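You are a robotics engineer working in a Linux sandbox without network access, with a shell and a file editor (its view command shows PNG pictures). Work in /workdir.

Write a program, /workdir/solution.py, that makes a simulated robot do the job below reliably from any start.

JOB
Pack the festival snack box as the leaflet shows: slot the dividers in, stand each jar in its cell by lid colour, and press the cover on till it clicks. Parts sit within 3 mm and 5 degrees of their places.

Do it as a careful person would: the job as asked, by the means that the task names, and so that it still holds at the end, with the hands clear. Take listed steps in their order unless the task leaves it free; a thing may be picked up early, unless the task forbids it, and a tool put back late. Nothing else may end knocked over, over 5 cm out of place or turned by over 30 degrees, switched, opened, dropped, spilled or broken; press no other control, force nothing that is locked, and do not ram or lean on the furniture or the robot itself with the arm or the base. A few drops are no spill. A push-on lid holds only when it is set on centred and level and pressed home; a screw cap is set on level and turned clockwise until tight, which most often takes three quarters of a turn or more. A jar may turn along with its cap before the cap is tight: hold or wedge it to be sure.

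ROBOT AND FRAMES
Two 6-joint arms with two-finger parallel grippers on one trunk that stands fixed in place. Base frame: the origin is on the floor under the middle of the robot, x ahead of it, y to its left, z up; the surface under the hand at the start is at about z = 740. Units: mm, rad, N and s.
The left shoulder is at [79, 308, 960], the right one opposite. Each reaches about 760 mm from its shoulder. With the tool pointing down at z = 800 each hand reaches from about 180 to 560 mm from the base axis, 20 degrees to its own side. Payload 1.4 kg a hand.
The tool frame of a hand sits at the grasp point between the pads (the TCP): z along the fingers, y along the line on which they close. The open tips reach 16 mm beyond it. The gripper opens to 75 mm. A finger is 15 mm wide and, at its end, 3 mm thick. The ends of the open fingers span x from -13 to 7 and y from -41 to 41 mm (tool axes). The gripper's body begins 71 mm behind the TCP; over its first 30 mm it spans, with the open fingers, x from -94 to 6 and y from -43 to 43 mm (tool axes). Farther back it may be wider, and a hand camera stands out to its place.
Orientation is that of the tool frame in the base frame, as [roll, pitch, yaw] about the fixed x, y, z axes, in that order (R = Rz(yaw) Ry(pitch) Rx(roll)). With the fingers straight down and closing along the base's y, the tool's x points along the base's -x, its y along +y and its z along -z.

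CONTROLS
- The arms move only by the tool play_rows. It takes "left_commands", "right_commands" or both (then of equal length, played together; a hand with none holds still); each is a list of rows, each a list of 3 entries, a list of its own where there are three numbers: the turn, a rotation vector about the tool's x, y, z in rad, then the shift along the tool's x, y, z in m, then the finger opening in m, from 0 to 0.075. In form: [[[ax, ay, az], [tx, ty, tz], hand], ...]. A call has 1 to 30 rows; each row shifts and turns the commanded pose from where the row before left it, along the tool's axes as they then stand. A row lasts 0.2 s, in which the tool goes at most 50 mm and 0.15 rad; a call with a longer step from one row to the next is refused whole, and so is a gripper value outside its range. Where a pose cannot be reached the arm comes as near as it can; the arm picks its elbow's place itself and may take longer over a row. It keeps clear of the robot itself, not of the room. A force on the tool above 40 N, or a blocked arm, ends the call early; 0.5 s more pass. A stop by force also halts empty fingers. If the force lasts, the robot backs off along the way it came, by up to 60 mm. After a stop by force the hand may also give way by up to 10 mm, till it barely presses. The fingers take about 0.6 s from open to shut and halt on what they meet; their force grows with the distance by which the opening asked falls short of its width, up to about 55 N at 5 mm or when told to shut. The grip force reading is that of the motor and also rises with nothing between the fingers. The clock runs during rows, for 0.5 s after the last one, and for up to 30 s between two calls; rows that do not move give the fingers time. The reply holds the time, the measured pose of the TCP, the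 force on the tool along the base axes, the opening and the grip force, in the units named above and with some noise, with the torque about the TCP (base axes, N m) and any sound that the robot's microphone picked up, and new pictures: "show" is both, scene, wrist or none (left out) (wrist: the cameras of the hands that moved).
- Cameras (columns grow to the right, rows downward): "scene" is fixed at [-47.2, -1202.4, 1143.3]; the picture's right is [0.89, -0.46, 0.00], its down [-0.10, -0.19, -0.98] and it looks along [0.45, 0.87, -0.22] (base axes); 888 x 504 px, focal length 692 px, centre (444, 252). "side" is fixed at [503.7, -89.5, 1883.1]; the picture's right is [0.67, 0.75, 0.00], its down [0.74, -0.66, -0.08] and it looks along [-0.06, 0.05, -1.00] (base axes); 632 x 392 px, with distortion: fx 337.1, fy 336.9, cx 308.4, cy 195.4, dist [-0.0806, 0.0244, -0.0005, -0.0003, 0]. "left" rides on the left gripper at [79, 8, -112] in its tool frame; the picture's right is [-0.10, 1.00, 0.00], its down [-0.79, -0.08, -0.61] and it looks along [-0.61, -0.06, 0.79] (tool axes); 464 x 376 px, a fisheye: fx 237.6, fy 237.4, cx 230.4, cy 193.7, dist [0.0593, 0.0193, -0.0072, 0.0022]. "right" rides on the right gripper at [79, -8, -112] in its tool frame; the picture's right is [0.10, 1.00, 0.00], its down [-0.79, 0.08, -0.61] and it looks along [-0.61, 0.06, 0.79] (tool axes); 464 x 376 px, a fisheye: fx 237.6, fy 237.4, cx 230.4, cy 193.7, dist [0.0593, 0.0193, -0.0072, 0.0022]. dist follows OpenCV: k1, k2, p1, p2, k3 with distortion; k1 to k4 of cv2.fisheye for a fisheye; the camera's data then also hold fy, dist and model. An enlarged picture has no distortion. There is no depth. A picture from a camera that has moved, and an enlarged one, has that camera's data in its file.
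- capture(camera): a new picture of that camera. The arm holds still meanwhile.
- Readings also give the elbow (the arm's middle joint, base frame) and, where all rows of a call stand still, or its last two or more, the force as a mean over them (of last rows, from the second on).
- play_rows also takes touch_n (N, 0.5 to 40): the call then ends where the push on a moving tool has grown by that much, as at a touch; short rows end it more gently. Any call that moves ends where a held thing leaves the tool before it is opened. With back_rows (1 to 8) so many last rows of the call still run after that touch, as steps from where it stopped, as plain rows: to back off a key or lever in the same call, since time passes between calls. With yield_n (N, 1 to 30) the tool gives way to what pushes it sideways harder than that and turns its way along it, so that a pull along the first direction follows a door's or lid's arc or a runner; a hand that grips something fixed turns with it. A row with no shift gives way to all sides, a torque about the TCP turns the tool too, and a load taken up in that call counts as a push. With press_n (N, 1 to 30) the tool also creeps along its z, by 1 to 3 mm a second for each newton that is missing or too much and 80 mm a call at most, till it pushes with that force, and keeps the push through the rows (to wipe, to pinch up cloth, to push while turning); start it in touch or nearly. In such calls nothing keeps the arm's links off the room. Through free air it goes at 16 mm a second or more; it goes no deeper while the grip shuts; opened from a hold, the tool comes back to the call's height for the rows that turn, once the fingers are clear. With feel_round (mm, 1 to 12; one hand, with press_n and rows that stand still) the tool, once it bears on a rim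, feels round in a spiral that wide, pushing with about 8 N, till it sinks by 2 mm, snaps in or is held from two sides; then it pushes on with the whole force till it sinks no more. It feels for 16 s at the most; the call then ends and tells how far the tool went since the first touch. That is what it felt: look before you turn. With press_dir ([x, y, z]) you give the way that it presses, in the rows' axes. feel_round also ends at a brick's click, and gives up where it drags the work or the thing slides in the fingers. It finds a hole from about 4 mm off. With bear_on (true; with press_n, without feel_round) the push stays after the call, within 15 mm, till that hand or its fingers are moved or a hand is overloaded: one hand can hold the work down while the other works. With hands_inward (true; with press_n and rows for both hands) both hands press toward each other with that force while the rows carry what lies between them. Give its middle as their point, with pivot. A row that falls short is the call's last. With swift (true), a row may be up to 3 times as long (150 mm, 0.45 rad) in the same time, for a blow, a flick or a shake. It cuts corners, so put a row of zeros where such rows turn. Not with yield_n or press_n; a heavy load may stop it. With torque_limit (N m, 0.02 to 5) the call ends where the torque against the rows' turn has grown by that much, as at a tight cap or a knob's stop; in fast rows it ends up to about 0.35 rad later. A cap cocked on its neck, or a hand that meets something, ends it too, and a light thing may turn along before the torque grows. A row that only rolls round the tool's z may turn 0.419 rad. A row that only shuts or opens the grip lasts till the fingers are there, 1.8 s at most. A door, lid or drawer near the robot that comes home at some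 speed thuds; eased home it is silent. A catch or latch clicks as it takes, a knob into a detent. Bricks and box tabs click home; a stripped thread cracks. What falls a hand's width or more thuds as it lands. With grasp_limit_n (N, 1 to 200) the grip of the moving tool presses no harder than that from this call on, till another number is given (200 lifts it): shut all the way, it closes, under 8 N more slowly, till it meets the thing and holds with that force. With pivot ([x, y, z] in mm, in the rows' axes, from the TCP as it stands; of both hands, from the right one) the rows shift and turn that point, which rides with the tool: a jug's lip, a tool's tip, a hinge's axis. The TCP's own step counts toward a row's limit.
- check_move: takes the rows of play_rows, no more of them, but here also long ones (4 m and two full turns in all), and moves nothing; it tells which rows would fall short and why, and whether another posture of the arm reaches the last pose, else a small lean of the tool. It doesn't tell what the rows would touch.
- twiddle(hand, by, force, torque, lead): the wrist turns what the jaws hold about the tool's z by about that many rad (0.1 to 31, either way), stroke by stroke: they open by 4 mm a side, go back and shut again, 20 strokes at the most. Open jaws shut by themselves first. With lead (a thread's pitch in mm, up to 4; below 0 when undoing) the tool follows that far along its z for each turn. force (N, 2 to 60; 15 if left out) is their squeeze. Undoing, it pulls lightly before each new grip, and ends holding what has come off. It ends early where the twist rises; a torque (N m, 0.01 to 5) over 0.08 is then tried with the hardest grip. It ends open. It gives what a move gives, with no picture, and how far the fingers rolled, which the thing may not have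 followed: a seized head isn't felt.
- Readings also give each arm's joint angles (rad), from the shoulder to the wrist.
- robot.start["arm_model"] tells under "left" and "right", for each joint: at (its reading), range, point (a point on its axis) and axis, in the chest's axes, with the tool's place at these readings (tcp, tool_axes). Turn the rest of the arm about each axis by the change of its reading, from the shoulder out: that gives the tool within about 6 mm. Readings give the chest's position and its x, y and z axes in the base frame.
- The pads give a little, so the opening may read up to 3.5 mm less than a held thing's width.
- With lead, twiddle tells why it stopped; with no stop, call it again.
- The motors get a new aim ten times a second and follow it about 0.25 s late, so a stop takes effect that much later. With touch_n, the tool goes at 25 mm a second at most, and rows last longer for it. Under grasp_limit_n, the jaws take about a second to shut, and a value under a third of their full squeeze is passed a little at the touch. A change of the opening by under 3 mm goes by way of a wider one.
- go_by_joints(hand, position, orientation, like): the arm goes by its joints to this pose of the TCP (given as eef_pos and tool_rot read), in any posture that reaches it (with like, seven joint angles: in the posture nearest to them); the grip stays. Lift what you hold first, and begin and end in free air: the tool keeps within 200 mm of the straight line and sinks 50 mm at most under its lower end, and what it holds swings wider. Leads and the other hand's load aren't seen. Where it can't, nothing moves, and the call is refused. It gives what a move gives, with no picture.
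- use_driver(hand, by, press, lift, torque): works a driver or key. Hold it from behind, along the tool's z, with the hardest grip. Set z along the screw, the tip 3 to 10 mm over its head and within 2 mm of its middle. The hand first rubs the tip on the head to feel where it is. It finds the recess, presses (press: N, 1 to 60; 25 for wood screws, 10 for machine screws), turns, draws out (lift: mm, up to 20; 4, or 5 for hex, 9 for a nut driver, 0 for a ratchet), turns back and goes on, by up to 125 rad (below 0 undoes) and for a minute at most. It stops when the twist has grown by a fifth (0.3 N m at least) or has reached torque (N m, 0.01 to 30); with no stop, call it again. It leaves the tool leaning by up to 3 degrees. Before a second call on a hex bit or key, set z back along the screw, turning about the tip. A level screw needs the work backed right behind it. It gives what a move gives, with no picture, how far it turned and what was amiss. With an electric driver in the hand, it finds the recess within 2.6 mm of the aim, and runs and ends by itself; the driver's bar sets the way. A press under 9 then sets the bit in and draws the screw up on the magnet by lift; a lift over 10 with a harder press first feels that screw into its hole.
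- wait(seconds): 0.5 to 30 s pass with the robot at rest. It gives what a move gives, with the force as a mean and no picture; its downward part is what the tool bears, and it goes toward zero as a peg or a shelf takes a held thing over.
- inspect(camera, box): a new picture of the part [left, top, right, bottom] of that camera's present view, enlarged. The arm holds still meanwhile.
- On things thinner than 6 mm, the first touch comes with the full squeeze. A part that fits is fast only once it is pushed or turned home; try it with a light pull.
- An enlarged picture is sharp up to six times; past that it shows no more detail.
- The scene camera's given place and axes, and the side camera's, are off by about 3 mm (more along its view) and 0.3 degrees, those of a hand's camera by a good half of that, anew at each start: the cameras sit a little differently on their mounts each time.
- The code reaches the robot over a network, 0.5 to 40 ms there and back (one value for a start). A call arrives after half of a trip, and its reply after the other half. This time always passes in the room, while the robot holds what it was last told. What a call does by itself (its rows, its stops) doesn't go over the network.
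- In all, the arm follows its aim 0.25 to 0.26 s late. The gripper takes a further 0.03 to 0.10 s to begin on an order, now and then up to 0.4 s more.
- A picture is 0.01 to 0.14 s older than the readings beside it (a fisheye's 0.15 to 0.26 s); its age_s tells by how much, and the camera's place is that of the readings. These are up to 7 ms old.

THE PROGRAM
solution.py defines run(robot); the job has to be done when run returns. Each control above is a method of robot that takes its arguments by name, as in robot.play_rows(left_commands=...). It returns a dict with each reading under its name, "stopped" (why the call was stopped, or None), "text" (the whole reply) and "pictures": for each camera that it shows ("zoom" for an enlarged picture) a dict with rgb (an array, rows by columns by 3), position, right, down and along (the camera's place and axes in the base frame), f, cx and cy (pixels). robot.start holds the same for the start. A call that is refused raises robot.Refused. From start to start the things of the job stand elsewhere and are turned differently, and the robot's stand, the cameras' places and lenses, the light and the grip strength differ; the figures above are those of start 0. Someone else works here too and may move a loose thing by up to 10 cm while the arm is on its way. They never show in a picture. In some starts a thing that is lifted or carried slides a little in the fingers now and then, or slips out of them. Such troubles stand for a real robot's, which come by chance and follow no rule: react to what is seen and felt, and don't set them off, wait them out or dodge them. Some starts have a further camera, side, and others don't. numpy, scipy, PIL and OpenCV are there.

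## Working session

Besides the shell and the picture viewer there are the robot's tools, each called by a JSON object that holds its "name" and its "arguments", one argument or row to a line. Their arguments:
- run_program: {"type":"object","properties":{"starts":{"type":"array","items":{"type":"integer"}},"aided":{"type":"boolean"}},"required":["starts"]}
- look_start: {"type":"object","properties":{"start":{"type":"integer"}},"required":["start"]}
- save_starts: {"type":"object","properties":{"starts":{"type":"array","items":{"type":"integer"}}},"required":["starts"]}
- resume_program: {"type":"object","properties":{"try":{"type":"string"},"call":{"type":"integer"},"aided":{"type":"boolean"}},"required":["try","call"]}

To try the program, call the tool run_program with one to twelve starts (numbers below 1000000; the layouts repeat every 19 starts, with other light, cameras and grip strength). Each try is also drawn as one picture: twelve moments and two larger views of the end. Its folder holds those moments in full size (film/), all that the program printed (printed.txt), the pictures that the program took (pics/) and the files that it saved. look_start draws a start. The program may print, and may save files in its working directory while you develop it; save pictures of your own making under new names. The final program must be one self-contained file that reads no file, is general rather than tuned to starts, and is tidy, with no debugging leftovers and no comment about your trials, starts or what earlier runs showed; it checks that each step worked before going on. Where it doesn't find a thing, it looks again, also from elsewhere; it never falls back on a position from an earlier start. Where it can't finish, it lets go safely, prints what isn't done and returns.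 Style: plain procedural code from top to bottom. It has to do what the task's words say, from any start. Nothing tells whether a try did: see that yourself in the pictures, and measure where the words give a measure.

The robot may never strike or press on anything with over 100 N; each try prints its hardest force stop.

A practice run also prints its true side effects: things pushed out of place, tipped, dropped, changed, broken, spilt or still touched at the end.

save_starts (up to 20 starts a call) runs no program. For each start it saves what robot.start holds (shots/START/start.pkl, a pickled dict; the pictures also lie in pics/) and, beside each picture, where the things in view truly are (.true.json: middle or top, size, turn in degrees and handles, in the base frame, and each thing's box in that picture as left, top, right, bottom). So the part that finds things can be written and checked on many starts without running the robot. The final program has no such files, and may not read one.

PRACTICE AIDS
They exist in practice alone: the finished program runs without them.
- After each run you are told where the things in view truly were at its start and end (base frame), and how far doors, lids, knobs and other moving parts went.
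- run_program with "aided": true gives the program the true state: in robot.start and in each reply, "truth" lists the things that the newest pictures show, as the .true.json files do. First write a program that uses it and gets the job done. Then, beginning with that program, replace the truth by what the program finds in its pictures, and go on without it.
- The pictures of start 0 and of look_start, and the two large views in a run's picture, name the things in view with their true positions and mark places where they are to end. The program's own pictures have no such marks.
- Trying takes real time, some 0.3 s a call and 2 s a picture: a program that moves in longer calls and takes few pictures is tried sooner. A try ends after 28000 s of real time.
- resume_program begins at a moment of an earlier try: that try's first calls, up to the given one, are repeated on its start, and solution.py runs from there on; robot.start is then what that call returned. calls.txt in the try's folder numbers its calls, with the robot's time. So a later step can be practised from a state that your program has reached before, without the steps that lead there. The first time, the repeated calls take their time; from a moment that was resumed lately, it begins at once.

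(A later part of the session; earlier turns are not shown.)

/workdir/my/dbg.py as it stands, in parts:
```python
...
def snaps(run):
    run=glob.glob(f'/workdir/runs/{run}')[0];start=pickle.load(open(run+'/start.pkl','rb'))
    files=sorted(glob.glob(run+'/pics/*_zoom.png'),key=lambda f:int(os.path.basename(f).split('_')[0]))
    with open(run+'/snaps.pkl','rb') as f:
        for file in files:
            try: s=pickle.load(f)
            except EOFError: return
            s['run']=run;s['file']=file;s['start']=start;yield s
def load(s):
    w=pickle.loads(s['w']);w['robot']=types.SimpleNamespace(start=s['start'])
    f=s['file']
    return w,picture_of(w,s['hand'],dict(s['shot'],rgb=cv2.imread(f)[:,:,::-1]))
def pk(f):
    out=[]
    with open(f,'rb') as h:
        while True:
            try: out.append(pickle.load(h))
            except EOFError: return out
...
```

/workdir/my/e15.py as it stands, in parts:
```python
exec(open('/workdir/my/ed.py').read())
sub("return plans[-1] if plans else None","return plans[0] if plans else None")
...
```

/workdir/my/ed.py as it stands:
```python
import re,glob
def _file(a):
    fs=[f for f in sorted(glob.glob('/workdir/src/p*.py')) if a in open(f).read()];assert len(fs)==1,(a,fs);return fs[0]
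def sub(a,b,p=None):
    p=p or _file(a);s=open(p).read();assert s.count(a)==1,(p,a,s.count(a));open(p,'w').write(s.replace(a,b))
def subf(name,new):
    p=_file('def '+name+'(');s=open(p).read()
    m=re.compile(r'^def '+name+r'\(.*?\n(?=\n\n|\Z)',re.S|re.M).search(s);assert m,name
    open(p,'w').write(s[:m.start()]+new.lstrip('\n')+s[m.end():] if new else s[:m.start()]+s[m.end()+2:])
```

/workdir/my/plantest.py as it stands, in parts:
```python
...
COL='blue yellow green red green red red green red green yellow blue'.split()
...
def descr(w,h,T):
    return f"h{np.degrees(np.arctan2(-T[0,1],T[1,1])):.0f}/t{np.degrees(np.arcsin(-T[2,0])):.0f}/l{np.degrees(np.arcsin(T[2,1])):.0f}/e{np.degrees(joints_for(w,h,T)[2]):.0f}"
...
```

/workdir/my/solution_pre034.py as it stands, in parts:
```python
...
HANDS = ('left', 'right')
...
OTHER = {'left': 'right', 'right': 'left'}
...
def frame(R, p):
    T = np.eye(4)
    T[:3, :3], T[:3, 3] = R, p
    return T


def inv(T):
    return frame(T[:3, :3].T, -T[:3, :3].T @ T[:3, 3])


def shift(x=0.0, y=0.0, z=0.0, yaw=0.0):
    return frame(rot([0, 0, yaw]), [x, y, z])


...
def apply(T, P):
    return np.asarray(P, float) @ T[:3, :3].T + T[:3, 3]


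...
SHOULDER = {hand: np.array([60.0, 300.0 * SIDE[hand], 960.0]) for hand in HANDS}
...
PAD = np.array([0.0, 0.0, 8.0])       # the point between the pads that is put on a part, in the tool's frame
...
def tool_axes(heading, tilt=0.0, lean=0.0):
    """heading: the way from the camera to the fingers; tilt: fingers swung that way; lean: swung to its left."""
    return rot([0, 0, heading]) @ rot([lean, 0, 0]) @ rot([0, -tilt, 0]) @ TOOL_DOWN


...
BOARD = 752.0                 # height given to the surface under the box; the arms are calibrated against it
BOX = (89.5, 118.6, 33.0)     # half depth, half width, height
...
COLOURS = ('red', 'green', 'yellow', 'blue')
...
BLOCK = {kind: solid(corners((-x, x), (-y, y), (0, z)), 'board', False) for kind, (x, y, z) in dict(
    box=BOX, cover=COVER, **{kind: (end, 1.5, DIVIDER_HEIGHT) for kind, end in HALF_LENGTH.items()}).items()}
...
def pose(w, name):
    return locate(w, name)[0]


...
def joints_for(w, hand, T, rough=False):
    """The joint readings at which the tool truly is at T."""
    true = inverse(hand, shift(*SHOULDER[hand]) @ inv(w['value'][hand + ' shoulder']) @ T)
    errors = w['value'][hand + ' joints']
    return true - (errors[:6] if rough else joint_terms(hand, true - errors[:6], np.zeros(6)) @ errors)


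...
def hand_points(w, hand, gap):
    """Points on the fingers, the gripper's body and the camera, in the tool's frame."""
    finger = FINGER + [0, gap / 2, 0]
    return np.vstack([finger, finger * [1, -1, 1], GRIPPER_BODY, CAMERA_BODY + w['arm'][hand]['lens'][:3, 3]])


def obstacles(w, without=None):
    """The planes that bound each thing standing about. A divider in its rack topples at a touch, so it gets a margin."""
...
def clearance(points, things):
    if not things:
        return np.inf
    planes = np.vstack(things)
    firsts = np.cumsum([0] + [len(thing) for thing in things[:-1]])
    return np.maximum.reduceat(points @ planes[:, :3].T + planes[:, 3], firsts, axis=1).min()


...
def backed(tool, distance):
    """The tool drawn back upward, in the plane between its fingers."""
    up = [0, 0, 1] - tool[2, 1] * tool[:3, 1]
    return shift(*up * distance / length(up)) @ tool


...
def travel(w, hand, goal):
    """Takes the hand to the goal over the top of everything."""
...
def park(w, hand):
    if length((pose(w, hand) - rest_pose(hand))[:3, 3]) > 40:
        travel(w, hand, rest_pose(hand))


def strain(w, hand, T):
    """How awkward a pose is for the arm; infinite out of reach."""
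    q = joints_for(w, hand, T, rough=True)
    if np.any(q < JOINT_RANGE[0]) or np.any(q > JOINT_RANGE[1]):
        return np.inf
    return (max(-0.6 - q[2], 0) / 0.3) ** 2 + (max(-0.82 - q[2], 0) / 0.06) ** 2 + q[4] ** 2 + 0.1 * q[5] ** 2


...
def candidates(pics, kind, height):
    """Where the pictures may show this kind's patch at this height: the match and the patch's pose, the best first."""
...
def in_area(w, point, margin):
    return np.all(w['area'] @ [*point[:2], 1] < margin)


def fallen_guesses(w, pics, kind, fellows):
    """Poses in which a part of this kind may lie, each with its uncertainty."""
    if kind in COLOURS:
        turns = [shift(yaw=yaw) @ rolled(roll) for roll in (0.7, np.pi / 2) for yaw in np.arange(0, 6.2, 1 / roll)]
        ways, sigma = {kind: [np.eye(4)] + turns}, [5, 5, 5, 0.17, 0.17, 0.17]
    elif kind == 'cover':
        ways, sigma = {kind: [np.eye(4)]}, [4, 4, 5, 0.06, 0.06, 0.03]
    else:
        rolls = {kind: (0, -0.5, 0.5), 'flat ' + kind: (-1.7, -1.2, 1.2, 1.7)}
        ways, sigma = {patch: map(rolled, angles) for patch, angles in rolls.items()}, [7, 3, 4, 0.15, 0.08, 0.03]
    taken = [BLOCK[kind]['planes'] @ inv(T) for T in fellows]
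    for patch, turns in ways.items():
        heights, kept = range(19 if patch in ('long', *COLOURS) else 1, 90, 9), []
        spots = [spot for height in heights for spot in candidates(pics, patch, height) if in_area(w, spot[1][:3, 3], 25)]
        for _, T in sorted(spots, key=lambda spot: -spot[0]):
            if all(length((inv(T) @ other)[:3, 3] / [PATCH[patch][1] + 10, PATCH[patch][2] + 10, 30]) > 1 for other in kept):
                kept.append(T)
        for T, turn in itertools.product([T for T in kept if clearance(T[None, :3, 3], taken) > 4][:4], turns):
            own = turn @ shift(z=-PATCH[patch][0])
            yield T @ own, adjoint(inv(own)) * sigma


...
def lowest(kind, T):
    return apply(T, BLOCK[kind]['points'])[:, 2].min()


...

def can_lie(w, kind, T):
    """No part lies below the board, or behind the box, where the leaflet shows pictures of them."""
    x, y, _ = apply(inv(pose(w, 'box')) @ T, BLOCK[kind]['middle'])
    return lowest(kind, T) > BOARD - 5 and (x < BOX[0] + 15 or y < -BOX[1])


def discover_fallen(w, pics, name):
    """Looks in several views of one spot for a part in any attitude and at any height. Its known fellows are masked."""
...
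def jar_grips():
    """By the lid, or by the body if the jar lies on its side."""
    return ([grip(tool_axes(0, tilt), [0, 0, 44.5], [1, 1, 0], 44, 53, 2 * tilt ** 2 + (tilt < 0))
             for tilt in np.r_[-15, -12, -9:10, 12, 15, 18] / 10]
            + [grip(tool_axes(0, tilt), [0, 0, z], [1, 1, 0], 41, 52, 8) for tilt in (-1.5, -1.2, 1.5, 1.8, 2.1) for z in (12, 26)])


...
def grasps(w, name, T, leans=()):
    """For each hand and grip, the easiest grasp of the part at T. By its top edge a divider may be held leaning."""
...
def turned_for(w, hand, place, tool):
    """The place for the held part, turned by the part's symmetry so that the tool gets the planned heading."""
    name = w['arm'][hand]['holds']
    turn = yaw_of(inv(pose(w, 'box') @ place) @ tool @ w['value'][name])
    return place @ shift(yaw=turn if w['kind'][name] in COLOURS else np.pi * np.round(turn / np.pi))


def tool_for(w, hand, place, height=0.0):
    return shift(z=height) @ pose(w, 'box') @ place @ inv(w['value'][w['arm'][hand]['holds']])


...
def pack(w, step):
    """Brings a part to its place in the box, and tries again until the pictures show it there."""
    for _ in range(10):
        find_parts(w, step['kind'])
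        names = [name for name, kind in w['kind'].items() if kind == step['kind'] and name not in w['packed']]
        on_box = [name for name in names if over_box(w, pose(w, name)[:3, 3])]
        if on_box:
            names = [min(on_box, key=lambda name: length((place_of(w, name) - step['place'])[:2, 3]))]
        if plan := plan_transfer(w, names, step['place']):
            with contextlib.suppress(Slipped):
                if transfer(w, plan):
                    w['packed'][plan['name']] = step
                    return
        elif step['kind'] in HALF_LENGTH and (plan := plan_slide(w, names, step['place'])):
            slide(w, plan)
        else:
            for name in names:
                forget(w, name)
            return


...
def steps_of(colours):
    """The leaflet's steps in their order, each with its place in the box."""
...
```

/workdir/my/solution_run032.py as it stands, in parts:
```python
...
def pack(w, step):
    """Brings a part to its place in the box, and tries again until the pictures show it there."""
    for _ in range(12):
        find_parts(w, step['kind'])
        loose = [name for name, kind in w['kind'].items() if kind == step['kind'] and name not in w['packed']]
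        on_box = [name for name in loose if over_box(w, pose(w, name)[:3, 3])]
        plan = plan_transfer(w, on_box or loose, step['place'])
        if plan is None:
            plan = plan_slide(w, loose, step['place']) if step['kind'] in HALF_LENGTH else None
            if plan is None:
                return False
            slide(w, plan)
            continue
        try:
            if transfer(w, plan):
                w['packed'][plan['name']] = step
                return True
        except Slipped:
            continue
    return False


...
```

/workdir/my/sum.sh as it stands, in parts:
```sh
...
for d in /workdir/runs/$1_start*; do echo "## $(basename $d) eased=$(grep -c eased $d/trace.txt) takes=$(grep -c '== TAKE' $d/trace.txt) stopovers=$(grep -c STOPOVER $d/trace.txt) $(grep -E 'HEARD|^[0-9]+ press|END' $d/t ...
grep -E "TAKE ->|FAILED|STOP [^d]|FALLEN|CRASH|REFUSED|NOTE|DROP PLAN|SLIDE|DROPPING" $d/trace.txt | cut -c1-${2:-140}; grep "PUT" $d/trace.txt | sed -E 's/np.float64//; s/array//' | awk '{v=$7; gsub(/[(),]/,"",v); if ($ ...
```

View /workdir/runs/033_start119/film.png

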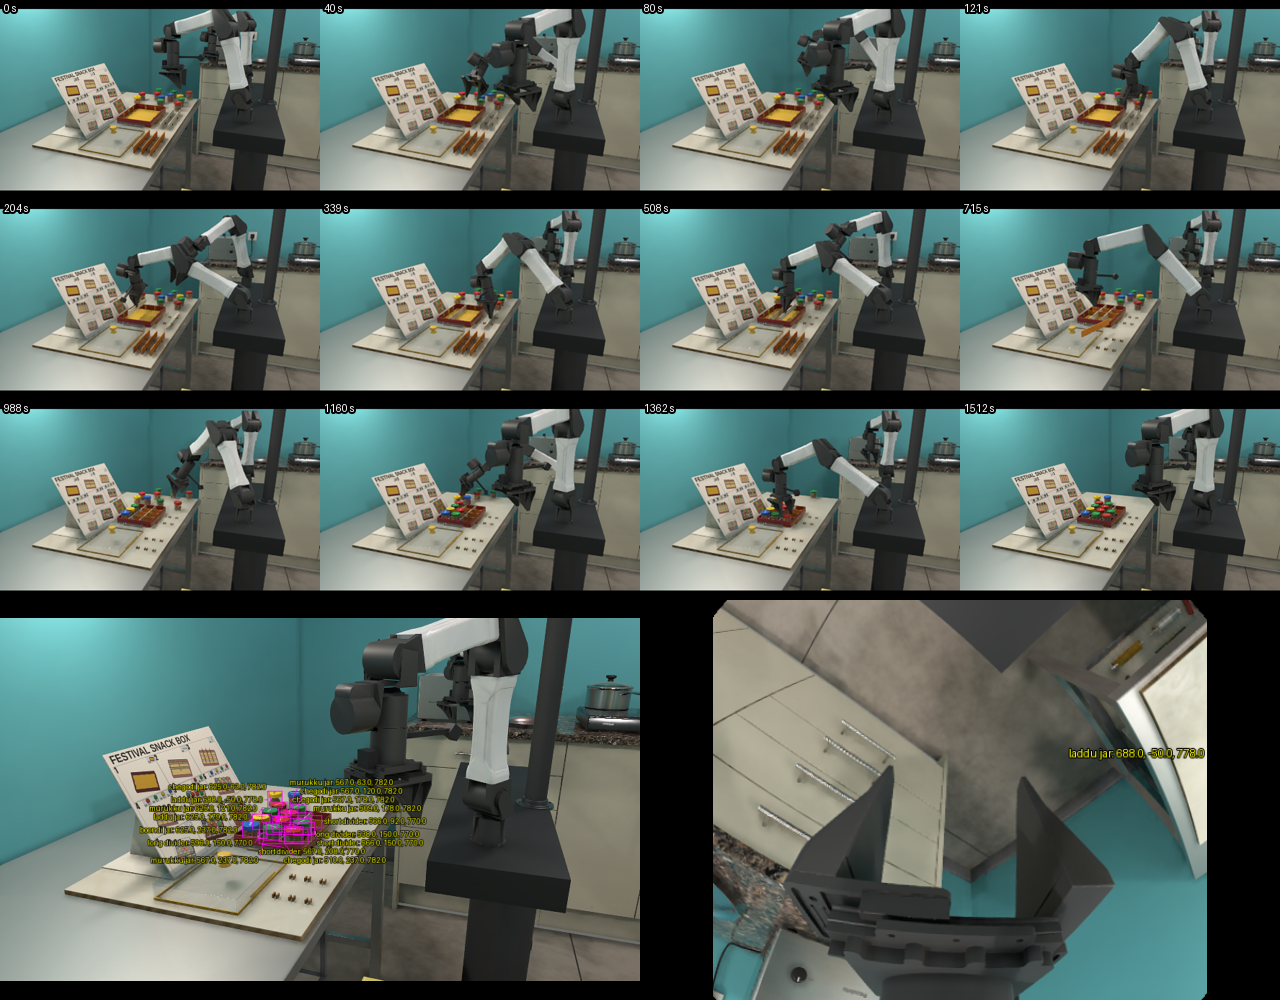

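```bash
cd /workdir && cat > my/n4.py <<'E'
import sys;__name__='x'
exec(open('/workdir/my/plantest.py').read())
S=steps_of(COL)
ss=list(snaps('033_start119'));s=ss[-2];w,pic=load(s)
n='yellow 15';T=pose(w,n);print(T[:3,3],[ (h,w['value'][h+' shoulder'][:3,3],np.degrees(w['value'][h+' joints'][:6])) for h in HANDS])
G=grasps(w,n,T)
for (h,k),g in G.items(): print(h,k,round(g['cost'],1),descr(w,h,g['tool']))
P=grasps(w,n,pose(w,'box')@S[15]['place'])
print('puts',[(h[0],k,round(g['cost'],1)) for (h,k),g in P.items()])
things=obstacles(w,n)+[BLOCK['box']['planes']@inv(pose(w,'box'))]
for tilt in (.7,.8,.9,1.0,1.1,1.2):
  for hd in (0,15,30,45):
    R=tool_axes(np.radians(hd),tilt);tool=frame(R,apply(T,[0,0,44.5])-R@PAD)
    pts=apply(tool,hand_points(w,'right',53))
    print(tilt,hd,np.degrees(joints_for(w,'right',tool,True)).round(),np.degrees(joints_for(w,'right',tool)).round(),round(strain(w,'right',tool),1),round(strain(w,'right',backed(tool,38)),1),round(BOARD-pts[:,2].min(),1),round(clearance(pts,things),1))
print(s['start']['arm_model']['right'])
E
python my/n4.py
```

```text
[699.54 -37.44 752.  ] [('left', array([ 67.42, 290.61, 957.6 ]), array([ 2.04,  0.93, -0.76,  3.09,  0.12, -0.05])), ('right', array([  61.33, -310.5 ,  961.82]), array([ 2.01,  0.64,  0.2 , -4.59, -0.25,  0.28]))]
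puts [('l', 2, np.float64(3.6)), ('l', 3, np.float64(3.1)), ('l', 4, np.float64(2.7)), ('l', 5, np.float64(2.3)), ('l', 6, np.float64(2.0)), ('l', 7, np.float64(1.8)), ('l', 8, np.float64(1.6)), ('l', 9, np.float64(1.5)), ('l', 10, np.float64(1.4)), ('l', 11, np.float64(0.4)), ('l', 12, np.float64(0.4)), ('l', 13, np.float64(0.5)), ('l', 14, np.float64(0.8)), ('l', 15, np.float64(0.8)), ('l', 16, np.float64(0.9)), ('l', 17, np.float64(1.2)), ('l', 18, np.float64(1.4)), ('l', 19, np.float64(1.9)), ('l', 20, np.float64(2.6)), ('r', 18, np.float64(1.2)), ('r', 19, np.float64(1.3)), ('r', 20, np.float64(3.2))]
0.7 0 [ 24.  78. -65. -46. -16. -21.] [ 24.  78. -65. -46. -16. -21.] inf inf -33.9 14.0
0.7 15 [ 22.  78. -65. -49.  -6.  -7.] [ 22.  78. -65. -49.  -6.  -7.] inf inf -33.9 19.5
0.7 30 [ 20.  78. -65. -49.   5.   6.] [ 20.  78. -65. -49.   5.   6.] inf inf -33.9 16.7
0.7 45 [ 18.  78. -65. -47.  16.  19.] [ 19.  78. -65. -47.  16.  19.] inf inf -33.9 14.0
0.8 0 [ 25.  80. -65. -53. -18. -20.] [ 25.  80. -65. -53. -18. -20.] inf inf -33.9 11.2
0.8 15 [ 22.  80. -65. -56.  -6.  -7.] [ 23.  80. -65. -56.  -6.  -7.] inf inf -33.9 17.7
0.8 30 [ 20.  80. -65. -56.   6.   5.] [ 20.  80. -65. -57.   6.   5.] inf inf -33.9 14.9
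0.8 45 [ 18.  80. -65. -54.  18.  18.] [ 18.  80. -65. -54.  18.  18.] inf inf -33.9 11.2
0.9 0 [ 25.  81. -65. -60. -21. -18.] [ 25.  81. -65. -61. -21. -18.] inf inf -33.9 8.2
0.9 15 [ 23.  78. -58. -67.  -7.  -6.] [ 23.  78. -58. -67.  -7.  -6.] 11.2 inf -33.9 15.0
0.9 30 [ 20.  78. -57. -68.   7.   5.] [ 20.  78. -57. -68.   7.   5.] 9.9 inf -33.9 13.4
0.9 45 [ 17.  81. -65. -61.  20.  16.] [ 17.  81. -65. -61.  20.  16.] inf inf -33.9 8.2
1.0 0 [ 26.  76. -51. -75. -23. -16.] [ 26.  77. -51. -75. -23. -16.] 2.4 4.5 -19.9 5.7
1.0 15 [ 23.  72. -40. -84.  -8.  -6.] [ 23.  72. -40. -84.  -8.  -6.] inf 0.2 -19.9 10.9
1.0 30 [ 20.  71. -40. -84.   7.   4.] [ 20.  72. -40. -84.   7.   4.] inf 0.2 -19.9 10.9
1.0 45 [ 17.  76. -49. -76.  22.  15.] [ 17.  76. -49. -77.  22.  15.] 1.3 2.7 -19.9 5.0
1.1 0 [ 26.  73. -39. -90. -25. -14.] [ 27.  73. -39. -90. -25. -14.] inf inf -6.2 4.6
1.1 15 [ 23.  69. -30. -97.  -9.  -5.] [ 23.  69. -30. -97.  -9.  -5.] inf inf -6.2 7.0
1.1 30 [ 19.  69. -30. -97.   8.   4.] [ 20.  69. -30. -97.   8.   4.] inf inf -6.2 6.7
1.1 45 [ 16.  72. -37. -91.  24.  13.] [ 16.  72. -37. -91.  24.  13.] inf inf -6.2 1.8
1.2 0 [  27.   71.  -31. -102.  -27.  -12.] [  27.   72.  -31. -102.  -27.  -12.] inf inf 7.2 2.3
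1.2 15 [  23.   68.  -23. -109.   -9.   -4.] [  23.   68.  -23. -109.   -9.   -4.] inf inf 7.2 6.2
1.2 30 [  19.   68.  -23. -109.    8.    3.] [  19.   68.  -23. -109.    8.    3.] inf inf 7.2 2.3
1.2 45 [  16.   71.  -30. -103.   26.   10.] [  16.   71.  -30. -103.   26.   10.] inf inf 7.2 1.0
{'at': [-0.52814, 0.10943, 0.0, 1.7668, 1.27461, 1.58144, -0.5133], 'range': [[-2.58309, 3.01942], [-1.53589, 2.05949], [0.0, 0.0], [0.03491, 3.05433], [-1.53589, 1.53589], [0.03491, 3.10669], [-2.05949, 2.05949]], 'point': [[60.0, -300.0, -40.9], [77.3, -310.1, 0.0], [77.3, -310.1, 0.0], [102.2, -324.6, 262.4], [319.6, -451.4, 246.0], [353.1, -471.0, 171.6], [318.5, -451.2, 136.7]], 'axis': [[0.0, 0.0, 1.0], [0.5039, 0.8638, 0.0], [0.0, 0.0, 0.0], [0.5039, 0.8638, 0.0], [0.5039, 0.8638, 0.0], [-0.8637, 0.5038, 0.0093], [-0.0134, -0.0044, -0.9999]], 'slides': [False, False, False, False, False, False, False], 'tcp': [272.8, -451.2, 6.3], 'tool_axes': [[-0.9998, 0.0147, 0.0133], [0.0146, 0.9999, -0.0046], [-0.0134, -0.0044, -0.9999]]}
```

```bash
cd /workdir && for s in 110 115; do echo "#### $s"; grep -E "==|PACK|FALLEN|TAKE ->|STOP |DROPP|PUT|PLAN |HEARD|gap 0" runs/033_start$s/trace.txt | sed -E 's/np.float64//; s/array//' | cut -c1-170 | awk '/PACK short/{p=1} p' | tail -48; done
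```

```text
#### 110
355 gap 0.0 38.8 60.3 moved [-0.6 -0.3 -0.2]
357 TAKE -> False
357 PUT short 3 False off False
363 FALLEN short 3 [-140.3  277.7    1.2][-46.   46.4 -81. ] [(0.75, 245, [-140.0, 278.0, 1.0]), (0.79, 190, [-142.0, 278.0, 5.0])] 65
363 PLAN ['short 3'] 28.291881672407186 8.7
363 == TAKE short 3 left [444. 274. 774.] cost 28.3 lean 0 0 STOPOVER [-63.  204.1  38.5][ 88.4 -19.8 -19.8] tilt 0 heading 90 t 1084.8
380 gap 0.0 0.0 41.3 moved [-17.8   0.2  -4.1]
382 TAKE -> False
382 PUT short 3 False off (inf, ([-77.7,  72.8, -35.3]))
382 == TAKE short 3 left [445. 274. 773.] cost 28.1 lean 0 0 STOPOVER [-63.  204.1  38.5][ 88.4 -19.8 -19.8] tilt 0 heading 90 t 1148.5
398 gap 0.0 0.0 36.0 moved [-15.2   1.1  -4.2]
400 TAKE -> False
400 PUT short 3 False off False
406 FALLEN short 3 [-143.7  277.9    5.8][-60.1  60.8 -74. ] [(0.83, 199, [-144.0, 278.0, 6.0]), (0.82, 160, [-116.0, 278.0, 11.0])] 29
406 PLAN ['short 3'] 27.9919181505473 4.9
406 == TAKE short 3 left [445. 275. 768.] cost 28.0 lean 0 0 STOPOVER [-63.  204.1  38.5][ 88.4 -19.8 -19.8] tilt 1 heading 90 t 1201.1
422 gap 0.0 6.5 59.9 moved [ 8.6 -0.7  2.1]
424 TAKE -> False
424 PUT short 3 False off (inf, ([-79.8,  73.7, -34.9]))
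424 PLAN ['short 3'] 27.91399370702038 5.4
424 == TAKE short 3 left [445. 274. 769.] cost 27.9 lean 0 0 STOPOVER [-63.  204.1  38.5][ 88.4 -19.8 -19.8] tilt 0 heading 90 t 1269.4
440 gap 0.0 0.0 35.5 moved [10.3  0.7  3.2]
442 TAKE -> False
442 PUT short 3 False off False
448 FALLEN short 3 [-143.4  277.8    3.5][-55.9  56.4 -76.5] [(0.8, 208, [-143.0, 278.0, 3.0]), (0.84, 158, [-117.0, 278.0, 11.0])] 34
448 == TAKE short 3 left [444. 274. 769.] cost 28.0 lean 0 0 STOPOVER [-63.  204.1  38.5][ 88.4 -19.8 -19.8] tilt 0 heading 90 t 1321.6
465 gap 0.0 0.0 35.1 moved [10.7  0.3  1.6]
467 TAKE -> False
467 PUT short 3 False off (inf, ([-80. ,  73.3, -35.1]))
467 PLAN ['short 3'] 27.87241678789822 4.3
467 == TAKE short 3 left [444. 274. 770.] cost 27.9 lean 0 0 STOPOVER [-63.  204.1  38.5][ 88.4 -19.8 -19.8] tilt 0 heading 89 t 1383.5
483 gap 0.0 0.0 35.8 moved [11.1  1.2  2.6]
485 TAKE -> False
485 PUT short 3 False off False
491 FALLEN short 3 [-144.1  279.2    7.3][-63.1  63.9 -72.1] [(0.97, 190, [-144.0, 279.0, 7.0]), (0.85, 203, [-144.0, 279.0, 5.0])] 75
491 PLAN ['short 3'] 28.057728716392702 4.7
491 == TAKE short 3 left [441. 380. 770.] cost 28.1 lean 0 0 STOPOVER [-62.2 378.1  38.5][  24.9 -113.6 -113.6] tilt -1 heading -90 t 1435.2
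506 gap 0.0 37.8 60.1 moved [-1.3  0.1  0.2]
508 TAKE -> False
508 PUT short 3 False off (inf, ([-81. , -97.6, -33.5]))
508 PLAN ['short 3'] 28.25369958655364 10.5
508 == TAKE short 3 left [446. 395. 769.] cost 28.3 lean 0 0 STOPOVER [-44.  386.5  38.5][  24.9 -113.6 -113.6] tilt 0 heading -90 t 1500.9
513 gap 0.0 25.1 59.7 moved [-0.5  0.3  0.1]
521 FALLEN short 3 [-71.6 447.9   1.5][88.  22.2 22.2] [(0.98, 175, [-72.0, 448.0, 4.0]), (0.98, 174, [-72.0, 448.0, 4.0])] 26
521 == TAKE short 3 left [453. 453. 768.] cost 29.6 lean 0 0 STOPOVER [-63.  204.1  38.5][ 88.4 -19.8 -19.8] tilt 0 heading 28 t 1533.4
527 gap 0.0 26.7 59.9 moved [ 0.3 -0.  -0. ]
533 PUT short 3 False off ((0.8), ([1. , 0.3, 0. ]))
533 PACK FAILED
#### 115
176 FALLEN short 4 False [(0.4, 39, [22.0, -65.0, 69.0]), (0.31, 72, [18.0, -57.0, 60.0])] 52
182 FALLEN short 4 False [(0.48, 58, [62.0, -52.0, 47.0]), (0.43, 61, [76.0, -37.0, 18.0])] 19
188 FALLEN short 4 False [(0.61, 76, [13.0, -66.0, 55.0]), (0.48, 34, [14.0, -127.0, 69.0])] 69
194 FALLEN short 4 False [(0.2, 39, [-81.0, -78.0, 46.0]), (0.1, 59, [-79.0, -78.0, 48.0])] 45
200 FALLEN short 4 False [(0.2, 29, [-54.0, -109.0, 72.0]), (0.2, 25, [-17.0, -45.0, 51.0])] 45
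200 == TAKE short 3 left [423. 424. 780.] cost 1.0 lean 0 0 tilt 23 heading 90 t 765.2
207 gap 0.0 2.1 59.8 moved [0.4 0.1 0.1]
225 PUT short 3 True off ((0.2), ([-0.1,  0.1, -0.2]))
225 ==== PACK short [0. 0.] box [570.6 146.5] -0.28
232 FALLEN short 4 False [(0.45, 56, [-141.0, 253.0, 5.0]), (0.37, 111, [-138.0, 252.0, 0.0])] 71
238 FALLEN short 4 False [(0.48, 165, [-138.0, 253.0, 1.0]), (0.46, 170, [-138.0, 253.0, 1.0])] 33
244 FALLEN short 4 False [(0.54, 89, [-3.0, 116.0, 32.0]), (0.28, 146, [-122.0, 287.0, -3.0])] 20
250 FALLEN short 4 False [(0.11, 95, [-136.0, 285.0, 2.0]), (0.12, 44, [-139.0, 322.0, 47.0])] 71
256 FALLEN short 4 [-88.2 -10.6  11.2][ 29.1 -28.8 -86.1] [(0.75, 116, [-88.0, -11.0, 11.0]), (0.47, 39, [48.0, 20.0, 24.0])] 15
256 == TAKE short 4 left [478. 139. 780.] cost 17.9 lean 0.4 0 tilt 17 heading -90 t 990.7
258 TAKE -> False
258 PUT short 4 False off (inf, ([-88.2, -10.6,   7.2]))
258 == TAKE short 4 left [478. 139. 780.] cost 17.9 lean 0.4 0 tilt 17 heading -90 t 1010.6
260 TAKE -> False
260 PUT short 4 False off False
266 FALLEN short 4 False [(0.85, 47, [87.0, 31.0, 32.0]), (0.75, 52, [56.0, 27.0, 34.0])] 44
272 FALLEN short 4 False [(0.61, 138, [-87.0, -12.0, 13.0]), (0.72, 52, [50.0, -10.0, 23.0])] 38
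278 FALLEN short 4 False [(0.51, 79, [81.0, 26.0, 12.0]), (0.4, 55, [39.0, 15.0, 42.0])] 39
285 FALLEN short 4 False [(0.43, 81, [46.0, -43.0, 27.0]), (0.4, 59, [19.0, -28.0, 31.0])] 45
291 FALLEN short 4 False [(0.48, 57, [60.0, -57.0, 47.0]), (0.43, 41, [31.0, -42.0, 46.0])] 49
298 FALLEN short 4 False [(0.55, 164, [-138.0, 253.0, 1.0]), (0.48, 161, [-138.0, 253.0, 1.0])] 64
304 FALLEN short 4 False [(0.51, 90, [-1.0, 116.0, 32.0]), (0.32, 58, [-1.0, 88.0, 33.0])] 73
311 FALLEN short 4 False [(0.7, 77, [15.0, -71.0, 55.0]), (0.6, 52, [19.0, -124.0, 82.0])] 32
317 FALLEN short 4 False [(0.2, 21, [20.0, -138.0, 51.0]), (0.0, 7, [26.0, -123.0, 19.0])] 22
324 FALLEN short 4 False [(0.07, 49, [-136.0, 285.0, -0.0]), (0.04, 62, [-112.0, 308.0, 51.0])] 33
331 FALLEN short 4 False [(0.0, 0, [67.0, 140.0, -15.0]), (0.0, 0, [74.0, 140.0, -13.0])] 20
331 == TAKE short 2 left [458. 425. 780.] cost 0.7 lean 0 0 tilt 17 heading 90 t 1398.3
337 gap 0.0 2.1 59.9 moved [-0.6 -0.1 -0.3]
349 PUT short 2 True off ((0.2), ([-0.1,  0.1, -0.1]))
349 ==== PACK short [ 0. 58.] box [570.6 146.5] -0.28
356 FALLEN short 4 [ 12.8 -27.7   5.5][ 69.7 -68.7 -68.7] [(0.9, 93, [13.0, -28.0, 5.0]), (0.46, 87, [-15.0, -25.0, 14.0])] 22
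356 == TAKE short 4 left [565. 187. 769.] cost 39.3 lean 0 0 STOPOVER [-46.3 195.   38.5][ 88.4 -19.6 -19.6] tilt 17 heading -89 t 1483.5
372 gap 0.0 0.0 42.9 moved [-2.1  0.2 -1.9]
374 TAKE -> False
374 PUT short 4 False off (inf, ([  60.4, -219.8,  -33. ]))
374 PLAN ['short 4'] None 4.8
374 PACK FAILED
374 ==== PACK short [ 0. 58.] box [570.6 146.5] -0.28
380 FALLEN short 4 False [(0.68, 89, [-33.0, -24.0, 7.0]), (0.39, 64, [-64.0, -25.0, 9.0])] 24
386 FALLEN short 4 False [(0.6, 61, [84.0, 25.0, 34.0]), (0.48, 50, [43.0, 14.0, 42.0])] 18
392 FALLEN short 4 [-89.8  -9.9  12.4][ 28.4 -26.7 -86.4] [(0.87, 84, [-74.0, -29.0, 4.0]), (0.68, 146, [-90.0, -10.0, 12.0])] 24
392 PLAN ['short 4'] None 6.0
392 PACK FAILED
```

```bash
cd /workdir && for s in 121; do echo "#### $s"; grep -E "==|PACK|FALLEN|TAKE ->|STOP |DROPP|PUT|PLAN |HEARD|CHECK" runs/033_start$s/trace.txt | sed -E 's/np.float64//; s/array//' | cut -c1-170 | awk '/PACK blue/{p=1} p' | tail -60; done; cat runs/033_start121/printed.txt | tail -5
```

```text
#### 121
854 PUT red 13 False off False
860 FALLEN red 13 False [(0.61, 49, [113.0, -25.0, 7.0]), (0.58, 48, [117.0, -11.0, 6.0])] 6
866 FALLEN red 13 False [(0.77, 50, [121.0, -17.0, 4.0]), (0.74, 37, [110.0, -20.0, 6.0])] 6
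872 FALLEN red 13 False [(0.83, 20, [-121.0, -98.0, -8.0]), (0.82, 14, [-94.0, 7.0, 37.0])] 7
879 FALLEN red 13 False [(0.51, 24, [-68.0, -165.0, 5.0]), (0.48, 12, [78.0, -113.0, 68.0])] 6
885 FALLEN red 13 False [(0.68, 28, [-73.0, -73.0, 29.0]), (0.8, 8, [-62.0, -71.0, -20.0])] 6
892 FALLEN red 13 False [(1.0, 16, [-44.0, 54.0, 68.0]), (1.0, 12, [-43.0, 48.0, 63.0])] 7
899 FALLEN red 13 False [(1.0, 21, [44.0, -108.0, 18.0]), (1.0, 11, [53.0, -112.0, 19.0])] 5
906 FALLEN red 13 False [(0.66, 31, [-130.0, 97.0, -1.0]), (0.72, 13, [-28.0, 74.0, 60.0])] 4
913 FALLEN red 13 False [(0.95, 19, [-3.0, 25.0, 10.0]), (0.9, 19, [-3.0, 19.0, 8.0])] 3
920 FALLEN red 13 False [(0.78, 21, [-6.0, 211.0, 29.0]), (0.75, 21, [-12.0, 216.0, 33.0])] 4
927 FALLEN red 13 False [(0.42, 5, [-109.0, 4.0, 56.0]), (0.33, 3, [-12.0, -7.0, 101.0])] 2
927 PLAN [] None 0.0
927 PACK FAILED
927 ==== PACK red [  0. -29.] box [519.7 200.7] -0.06
934 FALLEN red 13 False [(0.6, 53, [178.0, -25.0, 77.0]), (0.57, 48, [116.0, -11.0, 7.0])] 5
940 FALLEN red 13 False [(0.69, 34, [105.0, -15.0, 4.0]), (0.69, 35, [111.0, -21.0, 8.0])] 6
946 FALLEN red 13 False [(0.92, 11, [-49.0, -61.0, 16.0]), (0.81, 13, [-92.0, -100.0, -37.0])] 6
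953 FALLEN red 13 False [(0.57, 26, [34.0, -108.0, 9.0]), (0.56, 20, [18.0, -70.0, 46.0])] 6
959 FALLEN red 13 False [(0.73, 36, [-73.0, -73.0, 30.0]), (0.79, 30, [-66.0, -159.0, -1.0])] 6
966 FALLEN red 13 False [(0.61, 22, [21.0, 75.0, 19.0]), (0.47, 8, [-88.0, 58.0, 57.0])] 4
973 FALLEN red 13 False [(0.89, 16, [114.0, -83.0, 19.0]), (0.95, 20, [55.0, -97.0, 8.0])] 4
980 FALLEN red 13 False [(0.72, 13, [-32.0, 114.0, 39.0]), (0.55, 36, [-60.0, 99.0, 64.0])] 6
987 FALLEN red 13 [ 2.  14.9  8.5][  3.1  -8.6 -81. ] [(0.97, 36, [2.0, 15.0, 9.0]), (1.0, 19, [-1.0, 22.0, 7.0])] 4
987 == TAKE red 13 left [514. 218. 812.] cost 3.8 lean 0 0 tilt 8 heading 54 t 3147.5
1014 PUT red 13 False off ((3.6), ([3.6, 0.1, 0. ]))
1014 == TAKE red 13 left [522. 170. 808.] cost 0.8 lean 0 0 tilt 17 heading 45 t 3219.9
1030 PUT red 13 True off ((0.0), ([-0., -0.,  0.]))
1042 CHECK {'long 1': (0.5,), 'long 0': (0.3,), 'short 4': (0.5,), 'short 3': (0.6,), 'short 2': (0.6,), 'blue 16': (1.1,), 'yellow 15': (0.9,), 'green 12': (0.4,), 'red 
1042 ==== PACK red [ 0. 29.] box [519.7 200.7] -0.06
1042 == TAKE red 11 left [519. 228. 808.] cost 0.3 lean 0 0 tilt 6 heading 44 t 3276.3
1044 TAKE -> False
1044 PUT red 11 False off False
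1050 FALLEN red 11 False [(0.72, 33, [147.0, -27.0, 32.0]), (0.67, 31, [147.0, 64.0, 12.0])] 5
1056 FALLEN red 11 False [(0.73, 49, [121.0, -17.0, 4.0]), (0.73, 37, [111.0, -22.0, 8.0])] 7
1062 FALLEN red 11 False [(1.0, 13, [-54.0, -35.0, -24.0]), (0.77, 34, [-40.0, -87.0, 36.0])] 4
1068 FALLEN red 11 False [(0.69, 24, [22.0, 75.0, 18.0]), (0.68, 13, [-50.0, 59.0, 63.0])] 5
1075 FALLEN red 11 False [(0.43, 33, [-62.0, -149.0, -9.0]), (0.48, 14, [-57.0, -73.0, 34.0])] 6
1081 FALLEN red 11 False [(0.64, 29, [-74.0, -73.0, 30.0]), (0.76, 19, [-65.0, -159.0, -1.0])] 7
1088 FALLEN red 11 False [(0.74, 32, [-130.0, 97.0, -1.0]), (0.71, 22, [-67.0, 95.0, 21.0])] 5
1095 FALLEN red 11 False [(1.0, 11, [122.0, -89.0, 9.0]), (0.87, 13, [114.0, -81.0, 15.0])] 4
1102 FALLEN red 11 False [(0.75, 21, [-6.0, 211.0, 29.0]), (0.69, 20, [-10.0, 214.0, 31.0])] 6
1109 FALLEN red 11 False [(0.73, 8, [5.0, -4.0, 43.0]), (0.64, 9, [-10.0, -51.0, 12.0])] 4
1115 FALLEN red 11 False [(0.8, 8, [-62.0, 43.0, 49.0]), (0.44, 4, [-110.0, 5.0, 58.0])] 2
1115 PLAN [] None 0.0
1115 PACK FAILED
1115 ==== PACK red [ 0. 29.] box [519.7 200.7] -0.06
1122 FALLEN red 11 False [(0.72, 38, [120.0, -18.0, 5.0]), (0.73, 22, [98.0, -19.0, 25.0])] 5
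1128 FALLEN red 11 False [(0.75, 48, [121.0, -17.0, 3.0]), (0.74, 48, [121.0, -17.0, 4.0])] 7
1134 FALLEN red 11 False [(0.91, 30, [-43.0, -96.0, 37.0]), (1.0, 10, [-117.0, -87.0, -16.0])] 5
1140 FALLEN red 11 False [(0.71, 12, [-42.0, 62.0, 67.0]), (0.62, 18, [-31.0, 82.0, 38.0])] 5
1147 FALLEN red 11 False [(0.6, 25, [48.0, -103.0, 7.0]), (0.55, 23, [26.0, -112.0, 10.0])] 5
1153 FALLEN red 11 False [(0.71, 40, [-74.0, -74.0, 30.0]), (0.8, 8, [-50.0, -101.0, -37.0])] 5
1160 FALLEN red 11 False [(0.85, 11, [-27.0, 73.0, 50.0]), (0.69, 25, [-46.0, 101.0, 35.0])] 6
1167 FALLEN red 11 False [(1.0, 10, [54.0, -107.0, 13.0]), (1.0, 10, [55.0, -99.0, 15.0])] 6
1174 FALLEN red 11 False [(0.76, 22, [-6.0, 210.0, 29.0]), (0.72, 21, [-12.0, 217.0, 33.0])] 5
1181 FALLEN red 11 False [(0.92, 11, [7.0, -64.0, 15.0]), (0.8, 8, [3.0, -2.0, 45.0])] 3
1187 FALLEN red 11 False [(0.33, 4, [-12.0, -8.0, 99.0]), (0.31, 4, [-15.0, -41.0, 108.0])] 2
1187 PLAN [] None 0.0
1187 PACK FAILED
Not done: red jar in cell 6; cover.
```

```bash
cd /workdir && grep -E "==|PACK|FALLEN [a-z]+ [0-9]+ \[|TAKE ->|STOP |DROPP|PUT|PLAN |HEARD|CHECK|FORGET|discover \[\(" runs/033_start121/trace.txt | sed -E 's/np.float64//; s/array//' | cut -c1-150 | awk '/PACK blue/{p=1} p && $1<860' | tail -75
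```

```text
507 ==== PACK blue [58. 87.] box [519.7 200.7] -0.06
507 == TAKE blue 16 left [491. -61. 804.] cost 1.5 lean 0 0 tilt 29 heading -30 t 1842.2
527 PUT blue 16 True off ((1.1), ([1.1, 0.1, 0. ]))
527 ==== PACK yellow [58. 29.] box [519.7 200.7] -0.06
527 == TAKE yellow 15 left [ 382. -133.  804.] cost 0.9 lean 0 0 tilt 23 heading -45 t 1894.9
535 DROPPING in row 8
535 STOP dev drop
537 FORGET yellow 15 [ 382.3 -134.5  752. ]
540 discover [('yellow 15', [390.0, -128.0])] rejected [] 0.1
540 == TAKE yellow 15 left [ 388. -125.  804.] cost 0.9 lean 0 0 tilt 23 heading -45 t 1929.0
561 PUT yellow 15 True off ((0.8), ([-0.8, -0.3,  0. ]))
561 ==== PACK green [ 58. -29.] box [519.7 200.7] -0.06
561 == TAKE green 12 left [466.  44. 804.] cost 0.9 lean 0 0 tilt 23 heading -30 t 1980.1
575 PUT green 12 True off ((0.4), ([-0.4, -0.1,  0. ]))
575 ==== PACK red [ 58. -87.] box [519.7 200.7] -0.06
575 == TAKE red 8 left [368.  15. 804.] cost 1.2 lean 0 0 tilt 23 heading -45 t 2010.0
577 FORGET red 8 [369.9  12.9 752. ]
577 discover [('red 8', [349.0, 75.0])] rejected [] 0.2
577 TAKE -> False
577 PUT red 8 False off ((231.4), ([-228.1,  -39.1,   -4. ]))
577 == TAKE red 8 left [347.  76. 804.] cost 1.2 lean 0 0 tilt 23 heading -30 t 2017.3
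593 PUT red 8 True off ((1.2), ([-1.2,  0. ,  0. ]))
593 ==== PACK green [ 0. 87.] box [519.7 200.7] -0.06
593 == TAKE green 7 left [374. -49. 804.] cost 0.2 lean 0 0 tilt 6 heading -45 t 2053.5
599 DROPPING in row 10
599 STOP dev drop
601 FORGET green 7 [377.6 -45.1 752. ]
604 discover [('green 7', [403.0, -22.0])] rejected [] 0.1
604 == TAKE green 7 left [402. -22. 804.] cost 0.2 lean 0 0 tilt 6 heading -30 t 2082.3
620 PUT green 7 True off ((1.3), ([-1.3, -0.1,  0. ]))
620 ==== PACK red [ 0. 29.] box [519.7 200.7] -0.06
620 == TAKE red 11 left [ 356. -221.  803.] cost 1.8 lean 0 0 tilt 34 heading -60 t 2121.0
638 PUT red 11 True off ((1.0), ([-0.3, -0.9,  0. ]))
638 ==== PACK red [  0. -29.] box [519.7 200.7] -0.06
638 == TAKE red 13 left [576. -40. 803.] cost 2.5 lean 0 0 tilt 40 heading -30 t 2164.3
651 PUT red 13 True off ((1.3), ([ 1.2, -0.3,  0. ]))
651 ==== PACK green [  0. -87.] box [519.7 200.7] -0.06
651 == TAKE green 9 right [ 560. -155.  803.] cost 2.2 lean 0 0 tilt 40 heading 45 t 2192.0
675 PUT green 9 True off ((1.0), ([ 1., -0.,  0.]))
675 ==== PACK red [-58.  87.] box [519.7 200.7] -0.06
675 PLAN ['red 10'] 1.7521916057936227 7.3
675 == TAKE red 10 right [ 634. -132.  803.] cost 1.8 lean 0 0 STOPOVER [-160. -120.    0.][0.  0.  0.1] tilt 34 heading 15 t 2252.5
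681 DROPPING in row 8
681 STOP dev drop
683 FORGET red 10 [ 638.4 -130.5  752. ]
719 FALLEN red 10 [ -9.  -38.2  11.3][ -3.   -1.  -92.6] [(0.89, 34, [-9.0, -38.0, 11.0]), (0.76, 19, [24.0, 7.0, 64.0])] 4
719 == TAKE red 10 left [511. 164. 816.] cost 2.8 lean 0 0 tilt 3 heading 42 t 2372.8
738 PUT red 10 False off ((5.3), ([ 5.2, -0.8,  0. ]))
738 == TAKE red 10 left [467. 287. 808.] cost 0.2 lean 0 0 tilt 0 heading 0 t 2422.2
750 PUT red 10 True off ((1.2), ([ 0.5, -1.1,  0. ]))
750 ==== PACK green [-58.  29.] box [519.7 200.7] -0.06
750 == TAKE green 14 left [ 444. -217.  802.] cost 3.3 lean 0 0 tilt 46 heading -60 t 2442.6
760 STOP stopped in row 11 (left hand): the held thing left the tool; the commanded pose is now the measured one
762 FORGET green 14 [ 446.9 -222.5  752. ]
766 discover [('green 14', [448.0, -224.0])] rejected [] 0.1
766 == TAKE green 14 left [ 445. -219.  802.] cost 3.4 lean 0 0 tilt 46 heading -60 t 2483.9
786 PUT green 14 True off ((0.8), ([-0. , -0.8,  0. ]))
786 ==== PACK yellow [-58. -29.] box [519.7 200.7] -0.06
786 == TAKE yellow 6 left [551.  28. 804.] cost 1.4 lean 0 0 tilt 29 heading -30 t 2537.0
801 PUT yellow 6 True off ((0.3), ([-0.2, -0.3,  0. ]))
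801 ==== PACK blue [-58. -87.] box [519.7 200.7] -0.06
801 == TAKE blue 5 right [ 461. -126.  804.] cost 1.7 lean 0 0 tilt 29 heading 30 t 2572.2
820 PUT blue 5 False off ((1.9), ([-1.6, -1. ,  0. ]))
820 == TAKE blue 5 left [460. 113. 808.] cost 0.2 lean 0 0 tilt 0 heading -30 t 2623.4
840 PUT blue 5 True off ((1.3), ([ 1. , -0.8,  0. ]))
852 CHECK {'long 1': (0.5,), 'long 0': (0.2,), 'short 4': (0.4,), 'short 3': (0.6,), 'short 2': (0.6,), 'blue 16': (1.2,), 'yellow 15': (0.7,), 'green
852 ==== PACK red [  0. -29.] box [519.7 200.7] -0.06
852 == TAKE red 13 left [520. 173. 808.] cost 0.4 lean 0 0 tilt 11 heading -46 t 2694.5
854 FORGET red 13 [520.8 171.6 752. ]
854 TAKE -> False
854 PUT red 13 False off False
```

```bash
cd /workdir && cat > /tmp/e.py <<'E'
exec(open('/workdir/my/ed.py').read())
sub("np.r_[-15, -12, -9:10, 12, 15, 18] / 10","np.r_[-15, -12, -9:10, 9.5, 10, 10.5, 12, 15, 18] / 10")
sub("""    name = w['arm'][hand]['holds']
    travel(w, hand, tool_for(w, hand, place, 45))""","""    name = w['arm'][hand]['holds']
    park(w, OTHER[hand])
    travel(w, hand, tool_for(w, hand, place, 45))""")
subf('can_lie','''def can_lie(w, kind, T):
    """No part lies in a jar, below the board, or behind the box, where the leaflet shows pictures of them."""
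    middle = apply(T, BLOCK[kind]['middle'])
    x, y, _ = apply(inv(pose(w, 'box')), middle)
    jars = [BLOCK[other]['planes'] @ inv(pose(w, name)) for name, other in w['kind'].items() if other in COLOURS]
    return clearance(middle[None], jars) > 0 and lowest(kind, T) > BOARD - 5 and (x < BOX[0] + 15 or y < -BOX[1])
''')
sub("""        spots = [spot for height in heights for spot in candidates(pics, patch, height) if in_area(w, spot[1][:3, 3], 25)]""",
"""        spots = [spot for height in heights for spot in candidates(pics, patch, height)
                 if in_area(w, spot[1][:3, 3], 90 if kind in COLOURS else 25)]""")
sub("""    for _ in range(10):
        find_parts""","""    for _ in range(12):
        find_parts""")
E
python /tmp/e.py; grep -n "DEV" src/* | cut -c1-140; cat > my/cal.py <<'E'
import sys;__name__='x'
exec(open('/workdir/my/plantest.py').read())
XY={0:(567,0),2:(567,0),1:(567,150),5:(567,150),3:(467,0),6:(567,50),15:(567,50),7:(517,200),10:(467,150),16:(567,100),18:(517,150)}
XY.update(dict.fromkeys((4,8,9,13,14),(467,50)));XY.update(dict.fromkeys((11,12,17),(517,50)))
C=[]
for d in sorted(glob.glob('runs/029_*')+glob.glob('runs/030_*')+glob.glob('runs/031_*')+glob.glob('runs/033_*')):
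    if not os.path.exists(d+'/snaps.pkl'): continue
    s=pk(d+'/snaps.pkl')[-1];w=pickle.loads(s['w']);n=int(d.split('start')[1])
    D=shift(*XY[n%19],BOARD)@inv(pose(w,'box'))
    C.append((n,{k:(D@w['value'][k] if 'shoulder' in k else w['value'][k]) for h in HANDS for k in (h+' shoulder',h+' joints')}))
pickle.dump(C,open('my/cal.pkl','wb'))
for h in HANDS:
    A=np.array([np.r_[c[h+' shoulder'][:3,3]-SHOULDER[h],np.degrees(c[h+' joints'][:6])] for n,c in C]);print(len(C),h,A.mean(0),A.std(0))
E
python my/cal.py
```

```text
src/p3_vision.py:129:    for o, i in zip(outlines, np.split(rows, np.cumsum([len(o[2]) for o in outlines]))): o[0]['dbg'] = (o[3] + o[4] * (
src/p4_filter.py:134:    pic.setdefault('fits', []).append((name, seen, dict(found, share=share, count=found['good'].sum(), marks=len(found[
src/p6_find.py:171:    w['tried'] = []  # DEV
src/p6_find.py:181:        w['tried'].append((merit, share, count, T, [pic.pop('dbg', None) for pic in pics], found))  # DEV
42 left [-1.41  0.24 -0.14  0.05  0.87 -0.12 -0.19 -0.29 -0.23] [8.34 2.41 2.25 0.89 0.48 0.46 2.3  1.32 1.48]
42 right [-0.36 -0.36 -1.75  0.09  0.45  0.28 -0.31 -0.01  0.01] [8.4  2.35 1.75 1.03 0.27 0.24 2.02 1.22 2.05]
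```

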